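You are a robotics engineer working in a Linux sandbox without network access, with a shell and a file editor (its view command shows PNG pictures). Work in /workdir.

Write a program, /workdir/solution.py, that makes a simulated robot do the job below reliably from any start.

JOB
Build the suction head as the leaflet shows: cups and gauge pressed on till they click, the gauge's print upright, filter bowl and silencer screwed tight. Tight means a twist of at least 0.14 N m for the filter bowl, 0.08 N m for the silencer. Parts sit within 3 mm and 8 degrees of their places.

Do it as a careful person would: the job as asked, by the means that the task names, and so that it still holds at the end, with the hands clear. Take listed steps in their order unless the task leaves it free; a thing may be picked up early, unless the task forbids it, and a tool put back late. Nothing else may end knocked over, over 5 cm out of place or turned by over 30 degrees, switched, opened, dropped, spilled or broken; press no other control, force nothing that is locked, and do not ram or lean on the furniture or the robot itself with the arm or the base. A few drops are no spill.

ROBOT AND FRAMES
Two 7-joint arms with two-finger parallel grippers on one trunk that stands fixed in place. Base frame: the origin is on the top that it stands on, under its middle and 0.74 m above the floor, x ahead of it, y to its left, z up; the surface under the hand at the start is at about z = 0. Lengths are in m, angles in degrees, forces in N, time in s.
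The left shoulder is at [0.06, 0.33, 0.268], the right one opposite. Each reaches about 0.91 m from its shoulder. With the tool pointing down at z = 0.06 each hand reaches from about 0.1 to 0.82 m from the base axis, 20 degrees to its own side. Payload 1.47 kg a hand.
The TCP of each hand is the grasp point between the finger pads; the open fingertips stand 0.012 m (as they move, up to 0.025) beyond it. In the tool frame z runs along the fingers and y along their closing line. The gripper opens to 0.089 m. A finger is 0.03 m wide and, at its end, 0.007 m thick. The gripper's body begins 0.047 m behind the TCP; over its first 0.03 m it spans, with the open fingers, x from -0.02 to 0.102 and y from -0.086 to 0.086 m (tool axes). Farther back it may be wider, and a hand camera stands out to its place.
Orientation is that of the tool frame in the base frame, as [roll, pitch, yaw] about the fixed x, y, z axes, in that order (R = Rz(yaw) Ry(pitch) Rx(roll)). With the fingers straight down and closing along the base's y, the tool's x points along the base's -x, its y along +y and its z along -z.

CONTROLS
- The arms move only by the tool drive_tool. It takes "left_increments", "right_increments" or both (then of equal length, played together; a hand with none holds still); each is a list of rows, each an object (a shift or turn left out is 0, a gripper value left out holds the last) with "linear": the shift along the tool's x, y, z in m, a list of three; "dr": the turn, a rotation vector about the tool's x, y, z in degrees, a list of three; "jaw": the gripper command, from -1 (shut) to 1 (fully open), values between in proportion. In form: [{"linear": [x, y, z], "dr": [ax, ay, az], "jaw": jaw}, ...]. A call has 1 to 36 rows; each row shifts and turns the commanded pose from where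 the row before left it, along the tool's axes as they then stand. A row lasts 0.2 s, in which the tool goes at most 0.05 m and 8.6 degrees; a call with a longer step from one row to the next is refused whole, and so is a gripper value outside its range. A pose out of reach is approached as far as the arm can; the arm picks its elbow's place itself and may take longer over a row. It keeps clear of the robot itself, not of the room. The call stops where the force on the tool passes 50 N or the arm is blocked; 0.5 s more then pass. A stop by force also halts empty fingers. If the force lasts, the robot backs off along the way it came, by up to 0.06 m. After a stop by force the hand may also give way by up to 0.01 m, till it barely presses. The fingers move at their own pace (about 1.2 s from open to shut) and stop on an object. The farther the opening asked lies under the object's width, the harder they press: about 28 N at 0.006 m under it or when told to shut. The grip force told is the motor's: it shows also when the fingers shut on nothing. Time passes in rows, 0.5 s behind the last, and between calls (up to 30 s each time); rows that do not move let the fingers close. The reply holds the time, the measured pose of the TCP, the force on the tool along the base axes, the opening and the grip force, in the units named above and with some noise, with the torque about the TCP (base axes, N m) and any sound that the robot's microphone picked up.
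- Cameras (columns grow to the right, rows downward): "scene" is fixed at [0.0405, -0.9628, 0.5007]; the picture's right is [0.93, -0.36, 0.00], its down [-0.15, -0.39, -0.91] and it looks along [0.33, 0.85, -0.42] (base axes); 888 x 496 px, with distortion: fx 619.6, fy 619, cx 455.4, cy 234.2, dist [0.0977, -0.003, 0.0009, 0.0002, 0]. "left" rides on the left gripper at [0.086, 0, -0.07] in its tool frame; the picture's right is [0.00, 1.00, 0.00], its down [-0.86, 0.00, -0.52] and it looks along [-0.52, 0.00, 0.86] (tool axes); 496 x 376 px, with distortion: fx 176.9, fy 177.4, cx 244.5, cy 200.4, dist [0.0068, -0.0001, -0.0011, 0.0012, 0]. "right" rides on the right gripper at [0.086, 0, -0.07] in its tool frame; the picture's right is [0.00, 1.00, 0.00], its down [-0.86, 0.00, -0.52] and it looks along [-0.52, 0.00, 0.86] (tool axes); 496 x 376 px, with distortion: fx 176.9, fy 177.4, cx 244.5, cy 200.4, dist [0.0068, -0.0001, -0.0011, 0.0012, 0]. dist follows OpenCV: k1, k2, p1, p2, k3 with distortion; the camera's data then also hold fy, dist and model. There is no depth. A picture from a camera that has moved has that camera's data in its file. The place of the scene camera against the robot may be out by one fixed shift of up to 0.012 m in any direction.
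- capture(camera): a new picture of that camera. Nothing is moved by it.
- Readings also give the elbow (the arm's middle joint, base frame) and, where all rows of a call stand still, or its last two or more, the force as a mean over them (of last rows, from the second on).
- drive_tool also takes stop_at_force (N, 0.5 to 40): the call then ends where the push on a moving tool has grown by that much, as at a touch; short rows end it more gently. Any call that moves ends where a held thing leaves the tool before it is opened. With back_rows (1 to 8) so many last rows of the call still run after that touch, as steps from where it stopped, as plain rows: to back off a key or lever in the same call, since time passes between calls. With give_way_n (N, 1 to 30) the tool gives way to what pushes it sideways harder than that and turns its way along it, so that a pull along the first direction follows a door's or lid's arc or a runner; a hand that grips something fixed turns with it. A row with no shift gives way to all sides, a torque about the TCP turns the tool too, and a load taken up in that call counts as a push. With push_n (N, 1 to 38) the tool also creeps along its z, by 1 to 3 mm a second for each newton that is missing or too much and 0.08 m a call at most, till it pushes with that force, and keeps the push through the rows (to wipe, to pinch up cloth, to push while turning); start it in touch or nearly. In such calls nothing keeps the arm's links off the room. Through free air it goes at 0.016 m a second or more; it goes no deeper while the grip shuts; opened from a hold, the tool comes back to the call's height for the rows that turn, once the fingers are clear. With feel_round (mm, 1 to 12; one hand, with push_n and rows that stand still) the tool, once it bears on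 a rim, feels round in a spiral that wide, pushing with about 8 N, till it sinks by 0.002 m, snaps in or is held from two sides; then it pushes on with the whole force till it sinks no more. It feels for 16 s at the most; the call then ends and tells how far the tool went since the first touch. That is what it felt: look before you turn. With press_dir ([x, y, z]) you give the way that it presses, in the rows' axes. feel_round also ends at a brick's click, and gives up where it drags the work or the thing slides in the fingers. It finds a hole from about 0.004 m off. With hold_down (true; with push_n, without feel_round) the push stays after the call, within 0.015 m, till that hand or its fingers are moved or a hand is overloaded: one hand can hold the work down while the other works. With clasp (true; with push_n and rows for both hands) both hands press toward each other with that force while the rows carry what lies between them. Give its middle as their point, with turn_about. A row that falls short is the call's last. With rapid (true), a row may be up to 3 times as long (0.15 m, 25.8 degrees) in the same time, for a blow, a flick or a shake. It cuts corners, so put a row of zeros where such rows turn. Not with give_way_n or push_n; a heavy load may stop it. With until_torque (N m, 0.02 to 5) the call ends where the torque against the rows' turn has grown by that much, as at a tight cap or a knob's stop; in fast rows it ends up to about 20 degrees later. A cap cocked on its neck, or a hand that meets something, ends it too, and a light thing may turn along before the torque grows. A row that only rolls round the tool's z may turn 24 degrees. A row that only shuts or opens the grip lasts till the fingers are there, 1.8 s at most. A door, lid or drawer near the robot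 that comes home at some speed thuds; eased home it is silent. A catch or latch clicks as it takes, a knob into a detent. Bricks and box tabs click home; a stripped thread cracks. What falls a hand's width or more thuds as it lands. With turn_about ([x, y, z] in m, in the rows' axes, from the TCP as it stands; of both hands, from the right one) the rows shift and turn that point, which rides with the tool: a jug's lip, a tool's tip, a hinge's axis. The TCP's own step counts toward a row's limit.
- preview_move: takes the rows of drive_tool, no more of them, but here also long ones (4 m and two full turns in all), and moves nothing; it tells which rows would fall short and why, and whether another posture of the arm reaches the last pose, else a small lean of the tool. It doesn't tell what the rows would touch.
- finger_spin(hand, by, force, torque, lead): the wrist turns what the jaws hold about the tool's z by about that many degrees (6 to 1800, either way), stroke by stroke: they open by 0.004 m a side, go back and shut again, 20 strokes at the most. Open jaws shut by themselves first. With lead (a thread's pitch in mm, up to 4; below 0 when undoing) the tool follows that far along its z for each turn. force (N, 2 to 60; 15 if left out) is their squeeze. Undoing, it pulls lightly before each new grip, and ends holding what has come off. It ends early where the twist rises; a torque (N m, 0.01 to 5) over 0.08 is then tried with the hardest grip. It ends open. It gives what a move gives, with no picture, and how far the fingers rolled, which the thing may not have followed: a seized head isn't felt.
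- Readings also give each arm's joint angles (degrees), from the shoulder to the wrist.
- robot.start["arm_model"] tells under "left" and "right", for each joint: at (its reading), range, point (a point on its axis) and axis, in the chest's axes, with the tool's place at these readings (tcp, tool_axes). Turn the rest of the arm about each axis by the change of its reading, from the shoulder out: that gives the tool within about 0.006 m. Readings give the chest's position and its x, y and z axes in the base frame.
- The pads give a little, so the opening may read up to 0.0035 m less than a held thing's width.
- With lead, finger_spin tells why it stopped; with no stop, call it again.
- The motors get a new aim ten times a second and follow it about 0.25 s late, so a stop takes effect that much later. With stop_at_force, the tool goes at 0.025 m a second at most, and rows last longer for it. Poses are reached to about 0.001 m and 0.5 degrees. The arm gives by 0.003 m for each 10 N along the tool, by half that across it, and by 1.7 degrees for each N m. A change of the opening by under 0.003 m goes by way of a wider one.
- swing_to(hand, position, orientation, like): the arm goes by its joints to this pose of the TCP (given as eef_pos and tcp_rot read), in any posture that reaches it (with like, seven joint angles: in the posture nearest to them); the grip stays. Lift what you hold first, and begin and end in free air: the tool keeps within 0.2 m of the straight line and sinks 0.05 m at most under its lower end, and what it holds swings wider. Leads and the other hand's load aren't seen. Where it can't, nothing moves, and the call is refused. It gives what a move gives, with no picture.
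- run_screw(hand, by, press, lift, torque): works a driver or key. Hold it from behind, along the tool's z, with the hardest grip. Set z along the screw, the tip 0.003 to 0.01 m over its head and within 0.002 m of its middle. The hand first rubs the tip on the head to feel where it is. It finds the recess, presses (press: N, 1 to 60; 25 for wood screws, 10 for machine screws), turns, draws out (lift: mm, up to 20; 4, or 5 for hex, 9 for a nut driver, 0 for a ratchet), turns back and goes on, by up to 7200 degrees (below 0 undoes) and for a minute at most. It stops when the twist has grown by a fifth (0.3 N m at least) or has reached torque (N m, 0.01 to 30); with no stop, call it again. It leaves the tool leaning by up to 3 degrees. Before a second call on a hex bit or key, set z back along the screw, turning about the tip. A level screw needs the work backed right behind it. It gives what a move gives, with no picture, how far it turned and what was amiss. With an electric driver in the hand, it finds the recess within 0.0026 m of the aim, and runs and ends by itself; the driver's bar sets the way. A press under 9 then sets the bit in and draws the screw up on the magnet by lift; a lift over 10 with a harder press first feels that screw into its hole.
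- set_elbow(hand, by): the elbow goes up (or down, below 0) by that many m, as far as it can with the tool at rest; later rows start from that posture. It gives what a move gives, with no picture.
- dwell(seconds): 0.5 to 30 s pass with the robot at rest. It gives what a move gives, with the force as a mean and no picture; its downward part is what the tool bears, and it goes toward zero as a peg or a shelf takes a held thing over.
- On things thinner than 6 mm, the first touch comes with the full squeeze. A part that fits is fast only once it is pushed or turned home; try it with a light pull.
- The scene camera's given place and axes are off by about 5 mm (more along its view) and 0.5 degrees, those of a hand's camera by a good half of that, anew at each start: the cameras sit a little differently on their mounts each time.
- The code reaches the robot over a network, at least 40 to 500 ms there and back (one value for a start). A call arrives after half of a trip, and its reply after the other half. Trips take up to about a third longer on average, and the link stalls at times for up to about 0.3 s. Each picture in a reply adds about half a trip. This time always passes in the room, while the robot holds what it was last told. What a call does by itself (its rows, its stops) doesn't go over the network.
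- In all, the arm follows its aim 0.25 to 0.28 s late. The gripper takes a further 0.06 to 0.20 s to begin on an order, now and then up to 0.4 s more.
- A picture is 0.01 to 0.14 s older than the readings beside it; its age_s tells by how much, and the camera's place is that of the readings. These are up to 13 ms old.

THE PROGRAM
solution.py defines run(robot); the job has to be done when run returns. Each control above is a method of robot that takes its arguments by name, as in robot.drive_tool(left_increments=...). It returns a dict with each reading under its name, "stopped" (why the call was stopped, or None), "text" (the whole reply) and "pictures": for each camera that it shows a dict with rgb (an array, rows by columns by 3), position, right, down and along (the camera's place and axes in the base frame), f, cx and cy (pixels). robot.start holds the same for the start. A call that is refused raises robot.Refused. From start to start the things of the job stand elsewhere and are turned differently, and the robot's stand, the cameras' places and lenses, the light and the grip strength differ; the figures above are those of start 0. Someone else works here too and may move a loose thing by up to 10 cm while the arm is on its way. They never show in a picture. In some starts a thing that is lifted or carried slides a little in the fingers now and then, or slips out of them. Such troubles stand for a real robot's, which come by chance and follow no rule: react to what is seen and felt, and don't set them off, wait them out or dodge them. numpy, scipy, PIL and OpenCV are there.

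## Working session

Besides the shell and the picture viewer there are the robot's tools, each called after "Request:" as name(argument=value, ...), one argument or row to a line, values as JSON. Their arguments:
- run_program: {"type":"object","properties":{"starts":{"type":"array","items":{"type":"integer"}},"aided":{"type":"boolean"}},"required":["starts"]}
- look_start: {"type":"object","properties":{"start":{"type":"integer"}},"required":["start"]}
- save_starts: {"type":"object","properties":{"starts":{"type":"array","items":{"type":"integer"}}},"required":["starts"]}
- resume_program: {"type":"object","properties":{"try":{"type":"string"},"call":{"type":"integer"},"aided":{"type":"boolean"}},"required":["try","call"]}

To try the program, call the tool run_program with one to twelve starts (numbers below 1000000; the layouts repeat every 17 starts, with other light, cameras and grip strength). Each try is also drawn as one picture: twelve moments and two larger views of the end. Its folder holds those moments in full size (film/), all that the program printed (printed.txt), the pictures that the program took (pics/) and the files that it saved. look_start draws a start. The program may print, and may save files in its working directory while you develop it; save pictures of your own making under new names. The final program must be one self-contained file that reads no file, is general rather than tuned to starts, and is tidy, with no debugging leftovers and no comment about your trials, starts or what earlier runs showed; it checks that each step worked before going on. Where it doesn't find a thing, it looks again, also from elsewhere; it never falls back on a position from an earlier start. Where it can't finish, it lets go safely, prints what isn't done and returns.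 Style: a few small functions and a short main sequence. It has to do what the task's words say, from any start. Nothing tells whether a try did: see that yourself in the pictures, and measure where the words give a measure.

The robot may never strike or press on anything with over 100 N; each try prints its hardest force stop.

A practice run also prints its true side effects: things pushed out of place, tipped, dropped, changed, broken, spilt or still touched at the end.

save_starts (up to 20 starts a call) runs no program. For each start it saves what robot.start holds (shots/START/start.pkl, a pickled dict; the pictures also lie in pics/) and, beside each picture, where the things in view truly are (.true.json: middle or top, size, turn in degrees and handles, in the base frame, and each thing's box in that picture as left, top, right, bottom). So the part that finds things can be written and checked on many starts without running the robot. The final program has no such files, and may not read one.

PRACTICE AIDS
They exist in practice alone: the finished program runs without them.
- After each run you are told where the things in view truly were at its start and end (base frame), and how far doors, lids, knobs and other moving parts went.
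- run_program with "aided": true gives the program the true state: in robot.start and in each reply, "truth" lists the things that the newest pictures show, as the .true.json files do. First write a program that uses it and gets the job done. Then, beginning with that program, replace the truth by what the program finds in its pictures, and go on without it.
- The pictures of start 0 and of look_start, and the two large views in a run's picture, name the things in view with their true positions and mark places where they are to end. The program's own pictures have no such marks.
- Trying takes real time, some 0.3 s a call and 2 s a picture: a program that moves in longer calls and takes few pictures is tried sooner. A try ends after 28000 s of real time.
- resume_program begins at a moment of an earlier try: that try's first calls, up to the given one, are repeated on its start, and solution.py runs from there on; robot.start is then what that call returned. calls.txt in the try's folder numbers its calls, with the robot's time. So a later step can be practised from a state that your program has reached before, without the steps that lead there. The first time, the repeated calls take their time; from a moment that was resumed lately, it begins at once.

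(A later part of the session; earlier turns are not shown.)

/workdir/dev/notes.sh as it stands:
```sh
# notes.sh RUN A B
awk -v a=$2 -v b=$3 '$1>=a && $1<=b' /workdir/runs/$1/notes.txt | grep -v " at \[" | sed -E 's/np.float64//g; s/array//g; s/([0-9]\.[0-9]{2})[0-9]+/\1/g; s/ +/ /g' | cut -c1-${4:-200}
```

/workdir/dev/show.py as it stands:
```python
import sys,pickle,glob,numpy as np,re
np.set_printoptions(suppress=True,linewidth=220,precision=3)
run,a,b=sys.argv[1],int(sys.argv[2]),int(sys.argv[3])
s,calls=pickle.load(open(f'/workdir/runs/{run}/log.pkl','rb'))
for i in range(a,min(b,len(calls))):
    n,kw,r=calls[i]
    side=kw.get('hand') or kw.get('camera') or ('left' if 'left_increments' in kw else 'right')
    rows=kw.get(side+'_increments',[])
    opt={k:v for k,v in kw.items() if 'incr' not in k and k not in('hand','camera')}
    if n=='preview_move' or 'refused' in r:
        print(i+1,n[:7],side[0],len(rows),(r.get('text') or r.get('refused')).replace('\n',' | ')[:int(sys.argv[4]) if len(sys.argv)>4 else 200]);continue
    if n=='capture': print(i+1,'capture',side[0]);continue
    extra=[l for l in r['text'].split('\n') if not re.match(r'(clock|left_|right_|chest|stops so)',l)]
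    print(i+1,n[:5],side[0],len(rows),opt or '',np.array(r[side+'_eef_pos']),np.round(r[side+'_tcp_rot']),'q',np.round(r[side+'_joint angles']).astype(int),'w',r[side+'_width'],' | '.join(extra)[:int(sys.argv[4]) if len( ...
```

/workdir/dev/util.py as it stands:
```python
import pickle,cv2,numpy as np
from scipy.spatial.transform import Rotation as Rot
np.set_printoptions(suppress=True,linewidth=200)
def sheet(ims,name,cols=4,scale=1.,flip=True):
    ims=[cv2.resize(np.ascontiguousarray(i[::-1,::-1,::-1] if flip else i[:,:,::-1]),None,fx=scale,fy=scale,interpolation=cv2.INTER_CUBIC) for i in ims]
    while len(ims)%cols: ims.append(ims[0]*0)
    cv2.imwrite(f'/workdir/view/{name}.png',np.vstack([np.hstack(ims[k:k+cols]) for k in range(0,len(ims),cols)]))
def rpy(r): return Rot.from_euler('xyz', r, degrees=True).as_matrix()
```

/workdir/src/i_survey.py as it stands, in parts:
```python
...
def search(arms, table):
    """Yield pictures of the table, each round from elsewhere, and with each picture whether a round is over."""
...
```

Request:
run_program(
  starts=[4,13,7,2,8,16],
  aided=true,
)

```text
start 4: the program ran to its end; ended at 1036 s after 584 calls; force stops 0; side effects: none; picture: runs/013_start4/film.png
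truly, at the start (base frame, m): long spacer sleeve middle [0.07, 0.207, 0.019], turned 159.0 degrees; long spacer sleeve middle [0.183, 0.065, 0.019], turned 179.0 degrees; short spacer sleeve middle [0.163, 0.186, 0.012], turned -50.0 degrees; short spacer sleeve middle [0.058, 0.123, 0.012], turned -109.0 degrees; long spacer sleeve middle [0.288, 0.269, 0.019], turned 97.0 degrees; long spacer sleeve middle [0.427, 0.057, 0.019], turned -120.0 degrees; filter element middle [0.282, -0.188, 0.017], turned -128.0 degrees; large suction cup middle [0.732, -0.246, 0.015], turned 52.0 degrees; large suction cup middle [0.431, -0.337, 0.015], turned -112.0 degrees; large suction cup middle [0.45, -0.435, 0.015], turned 179.0 degrees; large suction cup middle [0.652, -0.408, 0.015], turned -17.0 degrees; small suction cup middle [0.5, -0.277, 0.015], turned 49.0 degrees; small suction cup middle [0.648, -0.163, 0.015], turned -32.0 degrees; filter bowl middle [0.214, 0.123, 0.026], turned 72.0 degrees; silencer middle [0.445, -0.025, 0.023], turned 26.0 degrees; vacuum gauge middle [0.558, -0.137, 0.015], turned -27.0 degrees
truly, at the end (base frame, m): long spacer sleeve middle [0.27, -0.009, 0.053], turned -68.0 degrees; long spacer sleeve middle [0.321, 0.04, 0.053], turned 180.0 degrees; short spacer sleeve middle [0.367, -0.007, 0.046], turned 0.0 degrees; short spacer sleeve middle [0.319, -0.056, 0.046], turned -176.0 degrees; long spacer sleeve middle [0.366, -0.104, 0.053], turned -85.0 degrees; long spacer sleeve middle [0.415, -0.054, 0.053], turned -122.0 degrees; filter element middle [0.46, -0.109, 0.061], turned -1.0 degrees; large suction cup middle [0.415, -0.054, 0.087], turned 53.0 degrees; large suction cup middle [0.366, -0.104, 0.087], turned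 -131.0 degrees; large suction cup middle [0.32, 0.04, 0.087], turned -126.0 degrees; large suction cup middle [0.271, -0.009, 0.087], turned 136.0 degrees; small suction cup middle [0.368, -0.007, 0.073], turned 43.0 degrees; small suction cup middle [0.318, -0.057, 0.073], turned 15.0 degrees; filter bowl middle [0.46, -0.109, 0.061], turned -165.0 degrees; silencer middle [0.45, -0.184, 0.057], turned 23.0 degrees; vacuum gauge middle [0.407, -0.145, 0.049], turned -45.0 degrees
The suction head is built.

start 13: the program ran to its end; ended at 2175 s after 1277 calls; force stops 0; side effects: none; picture: runs/013_start13/film.png
truly, at the start (base frame, m): long spacer sleeve middle [0.321, 0.526, 0.019], turned 43.0 degrees; long spacer sleeve middle [0.347, 0.265, 0.019], turned -81.0 degrees; short spacer sleeve middle [0.41, 0.39, 0.012], turned -167.0 degrees; short spacer sleeve middle [0.213, 0.404, 0.012], turned 146.0 degrees; long spacer sleeve middle [0.224, 0.139, 0.019], turned -14.0 degrees; filter element middle [0.418, 0.044, 0.017], turned -56.0 degrees; large suction cup middle [0.299, -0.231, 0.015], turned 70.0 degrees; large suction cup middle [0.356, -0.1, 0.015], turned -147.0 degrees; large suction cup middle [0.053, -0.085, 0.015], turned -170.0 degrees; large suction cup middle [0.465, -0.284, 0.015], turned -8.0 degrees; small suction cup middle [0.191, 0.078, 0.015], turned -103.0 degrees; small suction cup middle [0.432, -0.38, 0.015], turned 92.0 degrees; filter bowl middle [0.281, 0.376, 0.026], turned -13.0 degrees; silencer middle [0.277, -0.132, 0.023], turned 1.0 degrees; vacuum gauge middle [0.402, -0.219, 0.015], turned -15.0 degrees; leaflet middle [0.566, 0.071, 0.133], turned -92.0 degrees
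truly, at the end (base frame, m): long spacer sleeve middle [0.285, 0.202, 0.053], turned 32.0 degrees; long spacer sleeve middle [0.354, 0.202, 0.053], turned -106.0 degrees; short spacer sleeve middle [0.285, 0.135, 0.046], turned 97.0 degrees; short spacer sleeve middle [0.355, 0.135, 0.046], turned 41.0 degrees; long spacer sleeve middle [0.285, 0.068, 0.053], turned 88.0 degrees; long spacer sleeve middle [0.355, 0.068, 0.053], turned -85.0 degrees; filter element middle [0.348, -0.002, 0.061], turned -176.0 degrees; large suction cup middle [0.285, 0.202, 0.087], turned -170.0 degrees; large suction cup middle [0.355, 0.202, 0.087], turned -70.0 degrees; large suction cup middle [0.285, 0.068, 0.087], turned -59.0 degrees; large suction cup middle [0.355, 0.068, 0.087], turned 39.0 degrees; small suction cup middle [0.355, 0.135, 0.073], turned -103.0 degrees; small suction cup middle [0.285, 0.135, 0.073], turned 164.0 degrees; filter bowl middle [0.305, 0.162, 0.056], turned 50.0 degrees; silencer middle [0.277, -0.132, 0.023], turned 1.0 degrees; vacuum gauge middle [0.402, -0.219, 0.015], turned -15.0 degrees
Stopped: no filter bowl is to be seen. Not mounted: filter bowl, silencer, gauge

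start 7: the program ran to its end; ended at 923 s after 531 calls; force stops 0; side effects: none; picture: runs/013_start7/film.png
truly, at the start (base frame, m): long spacer sleeve middle [0.442, -0.008, 0.019], turned 147.0 degrees; long spacer sleeve middle [0.292, -0.238, 0.019], turned 177.0 degrees; short spacer sleeve middle [0.442, -0.169, 0.012], turned -39.0 degrees; short spacer sleeve middle [0.589, 0.19, 0.012], turned 152.0 degrees; long spacer sleeve middle [0.442, 0.212, 0.019], turned -36.0 degrees; long spacer sleeve middle [0.334, 0.143, 0.019], turned -95.0 degrees; filter element middle [0.513, -0.155, 0.017], turned -15.0 degrees; large suction cup middle [0.182, -0.295, 0.015], turned -94.0 degrees; large suction cup middle [0.468, -0.528, 0.015], turned -157.0 degrees; large suction cup middle [0.337, -0.515, 0.015], turned 170.0 degrees; large suction cup middle [0.484, -0.357, 0.015], turned 15.0 degrees; small suction cup middle [0.185, -0.128, 0.015], turned -134.0 degrees; small suction cup middle [0.157, -0.587, 0.015], turned 140.0 degrees; filter bowl middle [0.138, 0.221, 0.026], turned 14.0 degrees; silencer middle [0.406, -0.489, 0.023], turned -20.0 degrees; vacuum gauge middle [0.38, -0.59, 0.015], turned 0.0 degrees
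truly, at the end (base frame, m): long spacer sleeve middle [0.335, -0.048, 0.053], turned 119.0 degrees; short spacer sleeve middle [0.335, -0.115, 0.046], turned -13.0 degrees; long spacer sleeve middle [0.405, -0.048, 0.053], turned -22.0 degrees; long spacer sleeve middle [0.335, -0.182, 0.053], turned -88.0 degrees; large suction cup middle [0.405, -0.048, 0.087], turned -25.0 degrees; large suction cup middle [0.335, -0.048, 0.087], turned -36.0 degrees; small suction cup middle [0.405, -0.115, 0.073], turned -82.0 degrees; filter bowl middle [0.398, -0.252, 0.061], turned 135.0 degrees
The suction head is built.

start 2: the program ran to its end; ended at 1001 s after 494 calls; force stops 0; side effects: none; picture: runs/013_start2/film.png
truly, at the start (base frame, m): long spacer sleeve middle [0.391, -0.082, 0.019], turned -94.0 degrees; long spacer sleeve middle [0.483, -0.022, 0.019], turned 153.0 degrees; short spacer sleeve middle [0.276, -0.046, 0.012], turned 51.0 degrees; short spacer sleeve middle [0.158, -0.018, 0.012], turned 9.0 degrees; long spacer sleeve middle [0.348, 0.045, 0.019], turned -10.0 degrees; long spacer sleeve middle [0.417, -0.01, 0.019], turned -43.0 degrees; large suction cup middle [0.154, -0.521, 0.015], turned 134.0 degrees; large suction cup middle [0.481, -0.638, 0.015], turned -153.0 degrees; large suction cup middle [0.228, -0.569, 0.015], turned 40.0 degrees; large suction cup middle [0.507, -0.395, 0.015], turned -29.0 degrees; small suction cup middle [0.28, -0.319, 0.015], turned -96.0 degrees; small suction cup middle [0.442, -0.754, 0.015], turned 112.0 degrees; filter bowl middle [0.457, -0.259, 0.026], turned 160.0 degrees; silencer middle [0.407, -0.448, 0.023], turned -116.0 degrees; vacuum gauge middle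 [0.208, -0.28, 0.015], turned 153.0 degrees; leaflet middle [0.664, -0.223, 0.133], turned -91.0 degrees
truly, at the end (base frame, m): long spacer sleeve middle [0.405, -0.148, 0.053], turned -168.0 degrees; long spacer sleeve middle [0.335, -0.282, 0.053], turned 172.0 degrees; short spacer sleeve middle [0.335, -0.215, 0.046], turned 51.0 degrees; short spacer sleeve middle [0.406, -0.215, 0.046], turned -44.0 degrees; long spacer sleeve middle [0.334, -0.148, 0.053], turned -58.0 degrees; long spacer sleeve middle [0.405, -0.282, 0.053], turned -126.0 degrees; filter element middle [0.398, -0.352, 0.061], turned -49.0 degrees; large suction cup middle [0.335, -0.148, 0.087], turned 169.0 degrees; large suction cup middle [0.335, -0.282, 0.087], turned -61.0 degrees; filter bowl middle [0.398, -0.352, 0.061], turned -64.0 degrees; silencer middle [0.338, -0.398, 0.057], turned 3.0 degrees; vacuum gauge middle [0.335, -0.34, 0.049], turned -89.0 degrees
The suction head is built.

start 8: the program ran to its end; ended at 891 s after 491 calls; force stops 0; side effects: none; picture: runs/013_start8/film.png
truly, at the start (base frame, m): long spacer sleeve middle [0.409, 0.037, 0.019], turned 48.0 degrees; long spacer sleeve middle [0.44, 0.17, 0.019], turned -58.0 degrees; short spacer sleeve middle [0.331, 0.362, 0.012], turned -83.0 degrees; short spacer sleeve middle [0.401, 0.275, 0.012], turned -123.0 degrees; long spacer sleeve middle [0.145, 0.072, 0.019], turned 64.0 degrees; long spacer sleeve middle [0.04, 0.217, 0.019], turned 105.0 degrees; filter element middle [0.221, 0.038, 0.017], turned -92.0 degrees; large suction cup middle [0.233, -0.017, 0.015], turned -55.0 degrees; large suction cup middle [0.279, -0.254, 0.015], turned -121.0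 degrees; large suction cup middle [0.387, -0.213, 0.015], turned 73.0 degrees; large suction cup middle [0.072, -0.123, 0.015], turned -14.0 degrees; small suction cup middle [0.557, -0.217, 0.015], turned -17.0 degrees; small suction cup middle [0.313, -0.315, 0.015], turned -8.0 degrees; filter bowl middle [0.181, 0.249, 0.026], turned 64.0 degrees; silencer middle [0.38, -0.366, 0.023], turned -107.0 degrees; vacuum gauge middle [0.4, -0.295, 0.015], turned 41.0 degrees
truly, at the end (base frame, m): long spacer sleeve middle [0.285, -0.032, 0.053], turned 40.0 degrees; long spacer sleeve middle [0.355, -0.031, 0.053], turned -59.0 degrees; short spacer sleeve middle [0.355, 0.035, 0.046], turned -77.0 degrees; short spacer sleeve middle [0.285, 0.035, 0.046], turned 166.0 degrees; long spacer sleeve middle [0.285, 0.102, 0.053], turned 75.0 degrees; long spacer sleeve middle [0.354, 0.102, 0.053], turned -141.0 degrees; filter element middle [0.349, -0.102, 0.061], turned 174.0 degrees; large suction cup middle [0.285, -0.032, 0.087], turned -65.0 degrees; large suction cup middle [0.285, 0.102, 0.087], turned -62.0 degrees; large suction cup middle [0.355, -0.032, 0.087], turned 129.0 degrees; large suction cup middle [0.355, 0.102, 0.087], turned -90.0 degrees; small suction cup middle [0.285, 0.035, 0.073], turned 88.0 degrees; small suction cup middle [0.355, 0.035, 0.073], turned 39.0 degrees; filter bowl middle [0.311, -0.011, 0.056], turned 40.0 degrees; silencer middle [0.38, -0.366, 0.023], turned -107.0 degrees; vacuum gauge middle [0.4, -0.295, 0.015], turned 41.0 degrees
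Stopped: no filter bowl is to be seen. Not mounted: filter bowl, silencer, gauge

start 16: the program ran to its end; ended at 1346 s after 777 calls; force stops 0; side effects: none; picture: runs/013_start16/film.png
truly, at the start (base frame, m): long spacer sleeve middle [0.503, 0.324, 0.019], turned -76.0 degrees; long spacer sleeve middle [0.212, 0.432, 0.019], turned 70.0 degrees; short spacer sleeve middle [0.492, 0.421, 0.012], turned -55.0 degrees; short spacer sleeve middle [0.333, 0.385, 0.012], turned -155.0 degrees; long spacer sleeve middle [0.206, 0.389, 0.019], turned 69.0 degrees; long spacer sleeve middle [0.438, 0.314, 0.019], turned 111.0 degrees; filter element middle [0.392, 0.206, 0.017], turned -52.0 degrees; large suction cup middle [0.266, -0.042, 0.015], turned -26.0 degrees; large suction cup middle [0.256, -0.161, 0.015], turned -18.0 degrees; large suction cup middle [0.589, -0.327, 0.015], turned 86.0 degrees; large suction cup middle [0.242, -0.284, 0.015], turned 45.0 degrees; small suction cup middle [0.517, -0.087, 0.015], turned 87.0 degrees; small suction cup middle [0.271, -0.358, 0.015], turned 6.0 degrees; filter bowl middle [0.588, 0.337, 0.026], turned -103.0 degrees; silencer middle [0.518, 0.126, 0.023], turned 8.0 degrees; vacuum gauge middle [0.145, -0.004, 0.015], turned 52.0 degrees
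truly, at the end (base frame, m): long spacer sleeve middle [0.335, 0.018, 0.053], turned -152.0 degrees; long spacer sleeve middle [0.405, 0.153, 0.053], turned 15.0 degrees; short spacer sleeve middle [0.335, 0.085, 0.046], turned -115.0 degrees; short spacer sleeve middle [0.405, 0.085, 0.046], turned 114.0 degrees; long spacer sleeve middle [0.335, 0.152, 0.053], turned 27.0 degrees; long spacer sleeve middle [0.405, 0.018, 0.053], turned 28.0 degrees; filter element middle [0.398, -0.051, 0.061], turned 114.0 degrees; large suction cup middle [0.405, 0.152, 0.087], turned 38.0 degrees; large suction cup middle [0.335, 0.152, 0.087], turned -28.0 degrees; large suction cup middle [0.335, 0.018, 0.087], turned 152.0 degrees; large suction cup middle [0.405, 0.018, 0.087], turned -29.0 degrees; small suction cup middle [0.335, 0.085, 0.073], turned -106.0 degrees; small suction cup middle [0.405, 0.085, 0.073], turned 5.0 degrees; filter bowl middle [0.398, -0.052, 0.061], turned 102.0 degrees; silencer middle [0.338, -0.098, 0.057], turned -11.0 degrees; vacuum gauge middle [0.335, -0.04, 0.049], turned -91.0 degrees
The suction head is built.
```

```bash
cd /workdir; cat > dev/brief.py <<'E'
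import sys,re,glob
ab={"the part can't be mounted as it is held":'regrasp','the part slipped out of the fingers':'SLIP',"the fingers didn't get the part":'MISS',"the part isn't as it was seen before":'CHANGED',"no hand can get at the part":'NOHAND','the fingers met something':'MET',"there is no room for the fingers":'NOROOM'}
for f in sorted(glob.glob(f'/workdir/runs/{sys.argv[1]}*/notes.txt')):
    out=[];n=0;step=''
    for l in open(f):
        k,t,rest=l.strip().split(' ',2)
        if rest.startswith('search'): n+=1; continue
        if n>1: out.append(f'search*{n}')
        n=0; item=None
        if rest.startswith('STEP'): step=f'\n  {k} {rest[5:].split(" [")[0]}:'; continue
        if rest.startswith('TROUBLE'): item=ab.get(rest[8:],rest[8:])+'@'+k
        elif rest.startswith('aside'): item='aside'+re.search(r'tilt (\d+)',rest).group(1)+'/%.0f'%float(rest.split()[-1])
        elif rest.startswith('plan') and not ', 1.0] ' in rest: item='lie%.0f'%(__import__('math').degrees(__import__('math').acos(float(re.findall(r'\[.*?\]',rest)[1].split(',')[2][:-1]))))
        elif rest.startswith('STOPPED'): item=('REACH' if rest.endswith('True') else 'LEFT' if 'left the tool' in rest else 'FORCE' if 'limit' in rest else rest[:80])+'@'+k
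        elif rest.startswith(('TWIST','REFUSED')) or rest.startswith('HEARD') and 'thud' not in rest: item=rest[:90]
        elif rest.startswith('dial') and abs(float(rest[5:]))>=2: item=rest
        elif rest.startswith('spun') and ('rose' not in rest and float(rest.split()[1])>1100 or 'rose' in rest and not 850<float(rest.split()[1])<1150): item=rest[:40]
        if item: out+=[step]*bool(step)+[item]; step=''
    print(f.split('/')[3],' '.join(out+[f'search*{n}']*(n>1)))
E
python dev/brief.py 013
```

```text
013_start13 
  94 long sleeve: MISS@102 regrasp@111 aside0/-0 SLIP@130 search*2 lie90 regrasp@144 aside90/0 
  201 long sleeve: lie90 regrasp@208 STOPPED stopped in row 29 (left hand): the arm was blocked (forearm on something@211 aside0/1 REACH@218 REACH@220 REACH@221 REACH@223 REACH@225 REACH@226 REACH@227 regrasp@237 aside0/0 
  288 large cup: SLIP@300 search*16 search*15 search*15 search*16 
  484 large cup: lie71 lie71 NOHAND@552 search*16 lie71 lie71 NOHAND@621 search*16 lie71 lie71 NOHAND@689 search*16 lie71 lie71 NOHAND@757 search*16 lie71 lie71 NOHAND@825 search*16 lie71 lie71 NOHAND@893 search*16 lie71 lie71 NOHAND@961 search*16 lie71 lie71 regrasp@1037 aside90/1 lie71 regrasp@1051 aside0/2 
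  1075 filter element: SLIP@1087 lie90 regrasp@1095 aside90/-0 lie90 regrasp@1109 aside0/0 
  1132 filter bowl: SLIP@1146 search*40
013_start16 
  97 long sleeve: regrasp@104 aside0/-0 SLIP@125 
  145 long sleeve: MISS@153 MET@161 
  214 small cup: SLIP@227 search*6 lie80 regrasp@253 aside90/1 lie80 regrasp@269 aside0/2 
  313 large cup: SLIP@325 search*17 search*15 
  392 large cup: MET@445 search*15 MET@497 search*15 search*4 
  562 large cup: lie71 regrasp@581 aside0/1 
  622 filter element: SLIP@635 search*5 lie90 regrasp@656 aside90/1 lie90 regrasp@670 aside0/-0 
  695 filter bowl: TWIST filter bowl [0.24, 0.52, 0.94, 0.82, 0.69] 28.2 
  725 silencer: TWIST silencer [0.16, 0.16, 0.32, 0.33, 0.38] 28.7
013_start2 
  93 long sleeve: SLIP@105 search*6 lie90 regrasp@129 aside90/0 lie90 regrasp@143 aside0/2 REACH@149 REACH@151 REACH@153 REACH@155 REACH@156 REACH@157 
  255 large cup: SLIP@268 
  338 filter element: SLIP@351 
  368 filter bowl: TWIST filter bowl [0.5, 0.82, 0.86, 1.07, 0.85] 27.5 
  392 silencer: SLIP@407 search*3 lie90 regrasp@422 aside0/-0 TWIST silencer [0.16, 0.1, 0.21, 0.32, 0.38] 27.8 
  457 gauge: regrasp@465 aside0/0
013_start4 
  54 short sleeve: SLIP@78 search*2 
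  99 short sleeve: lie90 regrasp@106 aside90/-0 lie90 regrasp@120 aside0/1 
  145 long sleeve: regrasp@152 aside0/0 SLIP@171 search*3 lie90 regrasp@185 aside180/0 lie90 regrasp@199 aside90/0 
  253 long sleeve: lie90 regrasp@261 aside90/-0 lie90 regrasp@276 aside90/0 lie90 regrasp@291 aside90/-0 lie90 regrasp@305 aside90/-0 lie90 regrasp@319 aside0/0 
  388 large cup: SLIP@400 lie71 regrasp@408 aside0/1 
  477 filter element: SLIP@489 
  509 filter bowl: TWIST filter bowl [0.26, 0.61, 0.69, 0.8, 0.77] 22.6 
  536 silencer: TWIST silencer [0.16, 0.11, 0.08, 0.08, 0.14] 23.2
013_start7 
  57 short sleeve: SLIP@69 lie90 regrasp@77 aside180/0 lie90 regrasp@92 aside90/-0 lie90 regrasp@107 aside0/-0 
  146 long sleeve: SLIP@159 lie90 regrasp@167 aside0/2 
  273 large cup: REACH@280 MET@280 REACH@281 regrasp@291 aside0/-0 
  381 filter bowl: regrasp@390 aside0/-0 SLIP@410 search*7 lie90 regrasp@436 aside0/2 TWIST filter bowl [0.25, 0.39, 0.63, 0.56, 0.46] 25.4 
  470 silencer: TWIST silencer [0.12, 0.13, 0.21, 0.13, 0.16] 24.8 
  496 gauge: SLIP@509
013_start8 
  60 short sleeve: SLIP@76 MISS@86 
  122 long sleeve: regrasp@130 LEFT@133 SLIP@133 
  296 filter element: SLIP@310 regrasp@319 aside0/0 
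  345 filter bowl: regrasp@352 aside0/-0 SLIP@371 search*38
```

```bash
cd /workdir; sh dev/notes.sh 013_start13 201 240 190; python dev/show.py 013_start13 206 224 170 | grep -v capture | cut -c1-290 | sed 's/joints allow a turn.*//; s/hand out of reach, approached as far as the arm can//'; python dev/show.py 013_start13 210 211 600
```

```text
201 364s STEP long sleeve [12.0, -35.0, 34.5]
201 364s plan left [170.92, -94.69, 10.8] [-0.25, 0.96, 0.0] 36.7 of [(36.7), (32.7)]
205 373s close long sleeve [175.72, -111.63, 10.8] [-0.25, 0.96, 0.0] score 2.43 shift [0.05, 0.99, 0.0]
208 380s grasp left [0.16, -0.07, 0.03, -75.17, 27.0] off [0.30, -0.47, 0.32] width 20.4 22.0
208 380s TROUBLE the part can't be mounted as it is held
211 390s STOPPED stopped in row 29 (left hand): the arm was blocked (forearm on something outside); the commanded pose is now the measured one False
216 400s aside [0.13, -0.03, 0.04, -17.91, -62.7] tilt 0 bottom 1.37
218 402s STOPPED None True
219 402s plan left [117.52, -22.21, 18.55] [0.0, 0.0, 1.0] 0.2 of [(0.2), (0.2)]
220 406s STOPPED None True
221 407s STOPPED None True
223 408s STOPPED None True
225 410s STOPPED None True
226 411s STOPPED None True
227 413s STOPPED None True
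234 424s close long sleeve [117.69, -22.95, 0.0] [0.0, 0.0, 1.0] score 1.98 shift [0.16, -0.74, 0.0]
237 430s grasp left [0.13, -0.02, 0.03, -20.72, -30.0] off [-1.24, 0.65, 0.31] width 20.5 22.0
237 430s TROUBLE the part can't be mounted as it is held
207 drive l 1 {'stop_at_force': 8} [ 0.166 -0.073  0.033] [180.  27. 105.] q [ 128   30  -67  152  -64  -32 -116] w 0.0334 left 
208 drive l 1  [ 0.166 -0.073  0.032] [180.  27. 105.] q [ 128   30  -67  152  -64  -32 -116] w 0.0204 left 
209 drive l 4  [ 0.158 -0.038  0.174] [-180.   27.  105.] q [ 165   36 -115  142 -113  -47  -68] w 0.0204 left 
210 preview l 26 every row is in reach
211 drive l 29  [ 0.147 -0.028  0.087] [-178.  -63. -110.] q [ 70  39 -27 162 -59 -86  -8] w 0.0204 left 
212 drive l 4  [0.168 0.036 0.175] [-180.  -63. -108.] q [ 59   9 -42 167 -92 -69   6] w 0.0204 left 
213 preview l 22 left hand would fall short: row 15, 16, 17, 18, 19, 20, 21, 22 (row 15: joint 5, 6 at its end (1 is at the shoulder); short by 0.006 m and 7.0 degrees; another posture of
214 preview l 18 every row is in reach
215 drive l 21  [ 0.139 -0.03   0.06 ] [-180.  -63.  162.] q [  43   69   23   75 -163  -88   36] w 0.0204 left 
216 drive l 4 {'stop_at_force': 3} [ 0.138 -0.03   0.041] [-180.  -63.  162.] q [  44   72   22   73 -163  -88   35] w 0.0204 left 
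217 drive l 1  [ 0.138 -0.03   0.041] [-180.  -63.  162.] q [  44   72   22   73 -163  -88   35] w 0.0342 left 
218 drive l 5  [ 0.177 -0.041  0.063] [-180.  -63.  162.] q [  38   78   36   61 -175  -95   44] w 0.0342 left : row 2 (row 2: joint 5, 6 at its end (1 is at the shoulder); short by 0.029 m and 0.0 degrees) | left joints allo
220 drive l 4  [ 0.179 -0.041  0.064] [-180.  -63.  162.] q [  38   78   36   61 -175  -95   44] w 0.0342 left : row 1 (row 1: joint 5, 6 at its end (1 is at the shoulder); short by 0.035 m and 0.0 degrees) | left joints allo
221 drive l 4  [ 0.18  -0.041  0.065] [-180.  -62.  162.] q [  38   77   36   61 -175  -95   44] w 0.0342 left : row 1 (row 1: joint 5, 6 at its end (1 is at the shoulder); short by 0.036 m and 0.0 degrees) | left joints allo
222 preview l 31 left hand would fall short: row 1, 28, 29, 30, 31 (row 1: joint 5, 6 at its end (1 is at the shoulder); short by 0.097 m and 4.0 degrees; another posture of the arm reach
223 drive l 4  [ 0.182 -0.041  0.067] [-179.  -62.  162.] q [  38   77   36   61 -175  -95   44] w 0.0342 left : row 1 (row 1: joint 5, 6 at its end (1 is at the shoulder); short by 0.035 m and 0.0 degrees) | left joints allo
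224 preview l 31 left hand would fall short: row 1, 24, 25, 26, 27, 28, 29, 30, 31 (row 1: joint 5, 6 at its end (1 is at the shoulder); short by 0.095 m and 4.0 degrees; another posture 
211 drive l 29  [ 0.147 -0.028  0.087] [-178.  -63. -110.] q [ 70  39 -27 162 -59 -86  -8] w 0.0204 left joints allow a turn about the tool's z of: [170.0, -200.0] | the left forearm leant on something, up to 79 N | hardest press of base, trunk or arm so far: 64 N | stopped in row 29 (left hand): the arm was blocked (forearm on something outside); the commanded pose is now the measured one
```

```bash
cd /workdir; sh dev/notes.sh 013_start4 253 325 150 | grep -v -E "TROUBLE|search";  python dev/show.py 013_start2 145 158 170 | grep -v capture | cut -c1-290 | sed 's/joints allow a turn.*//; s/hand out of reach, approached as far as the arm can//'
```

```text
253 393s STEP long sleeve [12.0, -35.0, 34.5]
253 393s plan left [185.98, -124.08, 10.8] [0.70, 0.70, 0.0] 75.0 of [(75.0), (75.0)]
257 398s close long sleeve [172.69, -137.13, 10.8] [0.70, 0.71, 0.0] score 2.53 shift [-0.27, 0.15, 0.0]
261 403s grasp left [0.19, -0.11, 0.02, 225.41, 0.0] off [-0.67, 1.51, 0.11] width 20.4 22.0
265 409s aside [0.14, -0.06, 0.02, 220.9, -0.1] tilt 90 bottom -0.00
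268 411s plan left [133.49, -71.82, 10.8] [0.76, 0.64, 0.0] 75.0 of [(75.0), (75.0)]
272 416s close long sleeve [119.6, -83.95, 10.8] [0.75, 0.65, 0.0] score 2.59 shift [0.10, 0.05, 0.0]
276 421s grasp left [0.13, -0.07, 0.03, 221.06, -15.0] off [-0.88, -0.41, 0.37] width 20.5 22.0
280 430s aside [0.13, -0.07, 0.03, 100.52, -15.4] tilt 90 bottom 0.14
283 433s plan left [133.22, -72.19, 10.8] [0.18, -0.98, 0.0] 77.4 of [(77.4), (75.0)]
287 438s close long sleeve [130.07, -53.34, 10.8] [0.18, -0.98, 0.0] score 2.5 shift [0.19, 0.59, 0.0]
291 443s grasp left [0.13, -0.08, 0.02, 100.37, 0.0] off [0.22, 0.57, 0.90] width 20.2 22.0
295 450s aside [0.12, -0.08, 0.02, 40.7, 0.1] tilt 90 bottom -0.26
298 453s plan left [133.98, -73.17, 10.8] [0.76, 0.65, 0.0] 78.1 of [(78.1), (75.0)]
302 458s close long sleeve [120.43, -84.47, 10.8] [0.75, 0.65, 0.0] score 2.54 shift [0.47, 0.83, 0.0]
305 463s grasp left [0.14, -0.06, 0.03, 40.84, -30.0] off [-0.67, -0.15, -0.54] width 20.5 22.0
309 470s aside [0.14, -0.07, 0.03, -19.45, -29.9] tilt 90 bottom -0.10
312 473s plan left [133.06, -70.77, 10.8] [0.94, -0.33, 0.0] 32.7 of [(32.7), (32.7)]
316 478s close long sleeve [115.71, -64.61, 10.8] [0.94, -0.33, 0.0] score 2.39 shift [0.14, -0.03, 0.0]
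319 483s grasp left [0.14, -0.07, 0.02, -19.48, -63.0] off [-1.28, -0.38, -0.41] width 20.7 22.0
323 491s aside [0.13, -0.09, 0.03, 12.35, 27.3] tilt 0 bottom 0.30
146 drive r 18  [ 0.279 -0.033  0.054] [-180.  -63.  -40.] q [100  29 -19 128 -45  72 154] w 0.0205 right 
147 drive r 4 {'stop_at_force': 3} [ 0.279 -0.033  0.035] [-180.  -63.  -40.] q [ 99  32 -18 127 -45  70 155] w 0.0205 right 
148 drive r 1  [ 0.279 -0.033  0.035] [-180.  -63.  -40.] q [ 99  32 -18 127 -45  70 155] w 0.0347 right 
149 drive r 5  [0.228 0.01  0.133] [-180.  -63.  -40.] q [104  22 -15 120 -40  87 148] w 0.035 right : row 4 (row 4: the arm would meet the other arm; short by 0.009 m and 0.0 degrees) | right 
151 drive r 3  [0.228 0.01  0.132] [-180.  -63.  -40.] q [104  22 -15 120 -40  87 148] w 0.035 right : row 1 (row 1: the arm would meet the other arm; short by 0.037 m and 0.0 degrees) | right 
152 preview r 14 right hand would fall short: row 1 (row 1: the arm would meet the other arm; short by 0.043 m and 0.0 degrees; another posture of the arm reaches the last pose)
153 drive r 3  [0.228 0.01  0.132] [-180.  -63.  -40.] q [104  22 -15 120 -40  87 148] w 0.035 right : row 1 (row 1: the arm would meet the other arm; short by 0.038 m and 0.0 degrees) | right 
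154 preview r 14 right hand would fall short: row 1 (row 1: the arm would meet the other arm; short by 0.043 m and 0.0 degrees; another posture of the arm reaches the last pose)
155 drive r 3  [0.228 0.01  0.132] [-180.  -63.  -40.] q [104  22 -15 120 -40  87 148] w 0.035 right : row 1 (row 1: the arm would meet the other arm; short by 0.036 m and 0.0 degrees) | right 
156 drive r 3  [0.228 0.01  0.132] [-180.  -63.  -40.] q [104  22 -15 120 -40  87 148] w 0.035 right : row 1 (row 1: the arm would meet the other arm; short by 0.037 m and 0.0 degrees) | right 
157 drive r 3  [0.228 0.01  0.132] [-180.  -63.  -40.] q [104  22 -15 120 -40  87 148] w 0.035 right : row 1 (row 1: the arm would meet the other arm; short by 0.038 m and 0.0 degrees) | right 
158 drive r 13  [ 0.233 -0.055  0.175] [-180.    6.  -25.] q [100 -33 -43 149 -19  58  97] w 0.035 right 
```

```bash
cd /workdir/dev; cat > fk.py <<'E'
from util import *
import sys
def fk(s,side,q):
    m=s['arm_model'][side]; P=np.array(m['point']+[m['tcp']]); A=np.array(m['axis'])
    for j in range(7):
        R=Rot.from_rotvec(A[j]*np.radians(q[j]-m['at'][j])).as_matrix()
        P[j+1:]=(P[j+1:]-P[j])@R.T+P[j]; A[j+1:]=A[j+1:]@R.T
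    return P+[0,0,.2681]
if __name__=='__main__':
    s,calls=pickle.load(open(f'/workdir/runs/{sys.argv[1]}/log.pkl','rb'))
    print(s['arm_model']['left']['range'])
    for i in map(int,sys.argv[2:]):
        n,kw,r=calls[i-1]; side='left' if 'left_increments' in kw else 'right'
        print(i,np.round(fk(s,side,r[side+'_joint angles']),3).tolist(),r[side+'_elbow'])
E
python fk.py 013_start13 209 211 216 218; grep -l "leant on" /workdir/runs/*/notes.txt; python - <<'E'
import pickle,glob,re
for f in sorted(glob.glob('/workdir/runs/0*_start*/log.pkl')):
    if int(f.split('/')[3][:3])<9: continue
    s,c=pickle.load(open(f,'rb'))
    for i,(n,kw,r) in enumerate(c):
        for l in r.get('text','').split('\n'):
            if 'leant' in l or 'touch' in l and 'first touch' not in l and 'at a touch' not in l or 'struck' in l: print(f[14:-8],i+1,l[:150])
E
```

```text
[[-175.0, 175.0], [-116.0, 118.0], [-175.0, 175.0], [-3.0, 181.0], [-175.0, 175.0], [-95.0, 178.0], [-175.0, 175.0]]
209 [[0.06, 0.33, 0.268], [0.06, 0.33, 0.268], [-0.107, 0.284, 0.505], [-0.077, 0.243, 0.518], [0.204, 0.065, 0.406], [0.204, 0.065, 0.406], [0.141, 0.028, 0.308], [0.157, -0.038, 0.174]] [-0.0758, 0.2438, 0.5175]
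211 [[0.06, 0.33, 0.268], [0.06, 0.33, 0.268], [0.122, 0.158, 0.497], [0.157, 0.131, 0.468], [0.213, 0.218, 0.132], [0.213, 0.218, 0.132], [0.185, 0.1, 0.155], [0.146, -0.028, 0.088]] [0.1563, 0.1328, 0.4672]
216 [[0.06, 0.33, 0.268], [0.06, 0.33, 0.268], [0.261, 0.138, 0.359], [0.258, 0.113, 0.313], [0.361, -0.147, 0.099], [0.361, -0.147, 0.099], [0.265, -0.07, 0.11], [0.138, -0.029, 0.042]] [0.2575, 0.1139, 0.3121]
218 [[0.06, 0.33, 0.268], [0.06, 0.33, 0.268], [0.286, 0.154, 0.329], [0.274, 0.124, 0.288], [0.393, -0.166, 0.129], [0.393, -0.166, 0.129], [0.304, -0.081, 0.132], [0.177, -0.041, 0.063]] [0.2754, 0.1233, 0.2884]
013_start13 211 the left forearm leant on something, up to 79 N
```

View /workdir/start0/pics/000_scene.png

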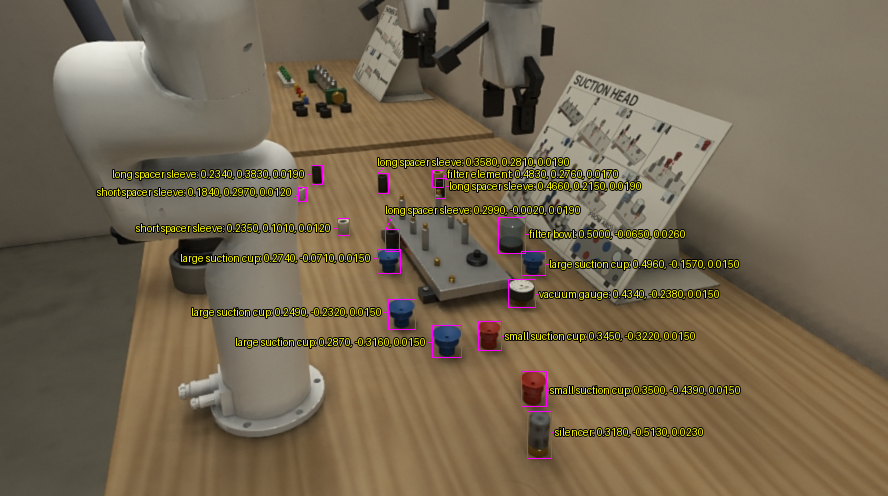

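```bash
cd /workdir; cat > dev/fell.py <<'E'
import sys,pickle,numpy as np
run,name,a,b=sys.argv[1],sys.argv[2],int(sys.argv[3]),int(sys.argv[4])
s,calls=pickle.load(open(f'/workdir/runs/{run}/log.pkl','rb'))
seen={}
for i in range(a,min(b,len(calls))):
    n,kw,r=calls[i]
    if n!='capture': continue
    for t in r.get('truth',[]):
        if name in t['name'] and (t['tilt']>3 or t['centre'][2]<0.04): seen.setdefault((tuple(np.round(t['centre'],2).tolist()),t['centre'][2],t['tilt']),[]).append(i+1)
for k,v in seen.items(): print(k,v[:14],len(v))
E
python dev/fell.py 013_start13 "large suction" 300 560; sh dev/notes.sh 013_start13 484 553 150 | grep -v search;  python dev/show.py 013_start13 484 512 200 | grep preview | cut -c1-220 | sed -E 's/row [0-9, ]+\(/(/' | head -5; echo;  python dev/fell.py 013_start16 "large suction" 325 570; sh dev/notes.sh 013_start16 380 570 150 | grep -v search
```

```text
((0.3, -0.23, 0.02), 0.015, 0) [301, 304, 307, 310, 313, 316, 319, 322, 327, 330, 333, 337, 340, 343] 33
((0.36, -0.1, 0.02), 0.015, 0) [301, 304, 307, 310, 313, 316, 319, 322, 327, 330, 333, 337, 340, 343] 17
((0.01, 0.12, 0.02), 0.015, 71) [301, 304, 307, 310, 313, 316, 319, 322, 327, 330, 333, 337, 340, 343] 68
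((0.46, -0.28, 0.02), 0.015, 0) [301, 304, 307, 310, 313, 316, 319, 322, 327, 330, 333, 337, 340, 343] 49
484 870s STEP large cup [12.0, -35.0, 72.0]
532 951s plan left [9.29, 118.56, 15.05] [0.88, -0.33, 0.32] 77.6 of [(77.6), (77.6)]
540 961s plan right [9.29, 118.56, 15.05] [0.88, -0.33, 0.32] 77.6 of [(77.6), (77.6)]
552 976s TROUBLE no hand can get at the part
486 preview r 14 every row is in reach
489 preview r 8 every row is in reach
492 preview r 27 every row is in reach
495 preview r 14 every row is in reach
498 preview r 12 every row is in reach

((0.27, -0.04, 0.02), 0.015, 0) [326, 329, 332, 335, 338, 341, 344, 347, 352, 355, 358, 361, 364, 367] 18
((0.25, -0.15, 0.02), 0.015, 1) [326, 329, 332, 335, 338, 341, 344, 347, 352, 355, 358, 361, 364, 367] 34
((0.59, -0.33, 0.02), 0.015, 0) [326, 329, 332, 335, 338, 341, 344, 347, 352, 355, 358, 361, 364, 367] 69
((0.28, -0.17, 0.01), 0.014, 72) [326, 329, 332, 335, 338, 341, 344, 347, 352, 355, 358, 361, 364, 367] 53
((0.25, -0.15, 0.02), 0.015, 0) [447, 450, 453, 456, 459, 462, 465, 470, 473, 476, 479, 482, 485, 488] 32
((0.28, -0.17, 0.02), 0.015, 71) [499, 502, 505, 508, 511, 514, 517, 522, 525, 528, 531, 534, 537, 540] 16
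380 601s close large cup [265.68, -41.81, 0.0] [0.0, 0.0, 1.0] score 3.42 shift [0.01, 0.11, 0.0]
384 607s grasp left [0.26, -0.04, 0.03, -16.05, 0.0] off [-0.88, -0.59, -2.6] width 37.2 38.0
390 616s at 0.20 snap [2.2, -3.9, -2.0]
390 616s at 0.20 snap [2.2, -3.9, -2.0]
390 616s at 0.20 snap [2.2, -3.9, -2.0]
392 619s STEP large cup [-122.0, -35.0, 72.0]
437 683s plan right [254.57, -153.44, 14.85] [0.0, 0.0, 1.0] 0.0 of [(0.0), (0.0)]
441 690s close large cup [254.36, -152.61, 0.0] [0.0, 0.0, 1.0] score 3.36 shift [-0.21, 0.82, 0.0]
445 694s TROUBLE the fingers met something
491 771s plan left [253.64, -152.18, 14.85] [0.0, 0.0, 1.0] 0.0 of [(0.0), (0.0)]
495 779s close large cup [253.09, -152.42, 0.0] [0.0, 0.0, 1.0] score 3.33 shift [-0.55, -0.24, 0.0]
497 782s TROUBLE the fingers met something
543 854s plan right [252.99, -152.29, 14.85] [0.0, 0.0, 1.0] 0.0 of [(0.0), (0.0)]
547 861s close large cup [253.7, -152.39, 0.0] [0.0, 0.0, 1.0] score 3.38 shift [0.70, -0.09, 0.0]
551 866s grasp right [0.25, -0.15, 0.03, 327.63, 0.0] off [3.4, 0.49, 0.5] width 37.2 38.0
558 876s at 7.21 [-1.5, -0.8, 0.0]
559 877s at 4.21 [-0.6, -0.4, -0.1]
559 877s at 4.21 [-0.6, -0.4, -0.1]
562 882s STEP large cup [12.0, 35.0, 72.0]
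```

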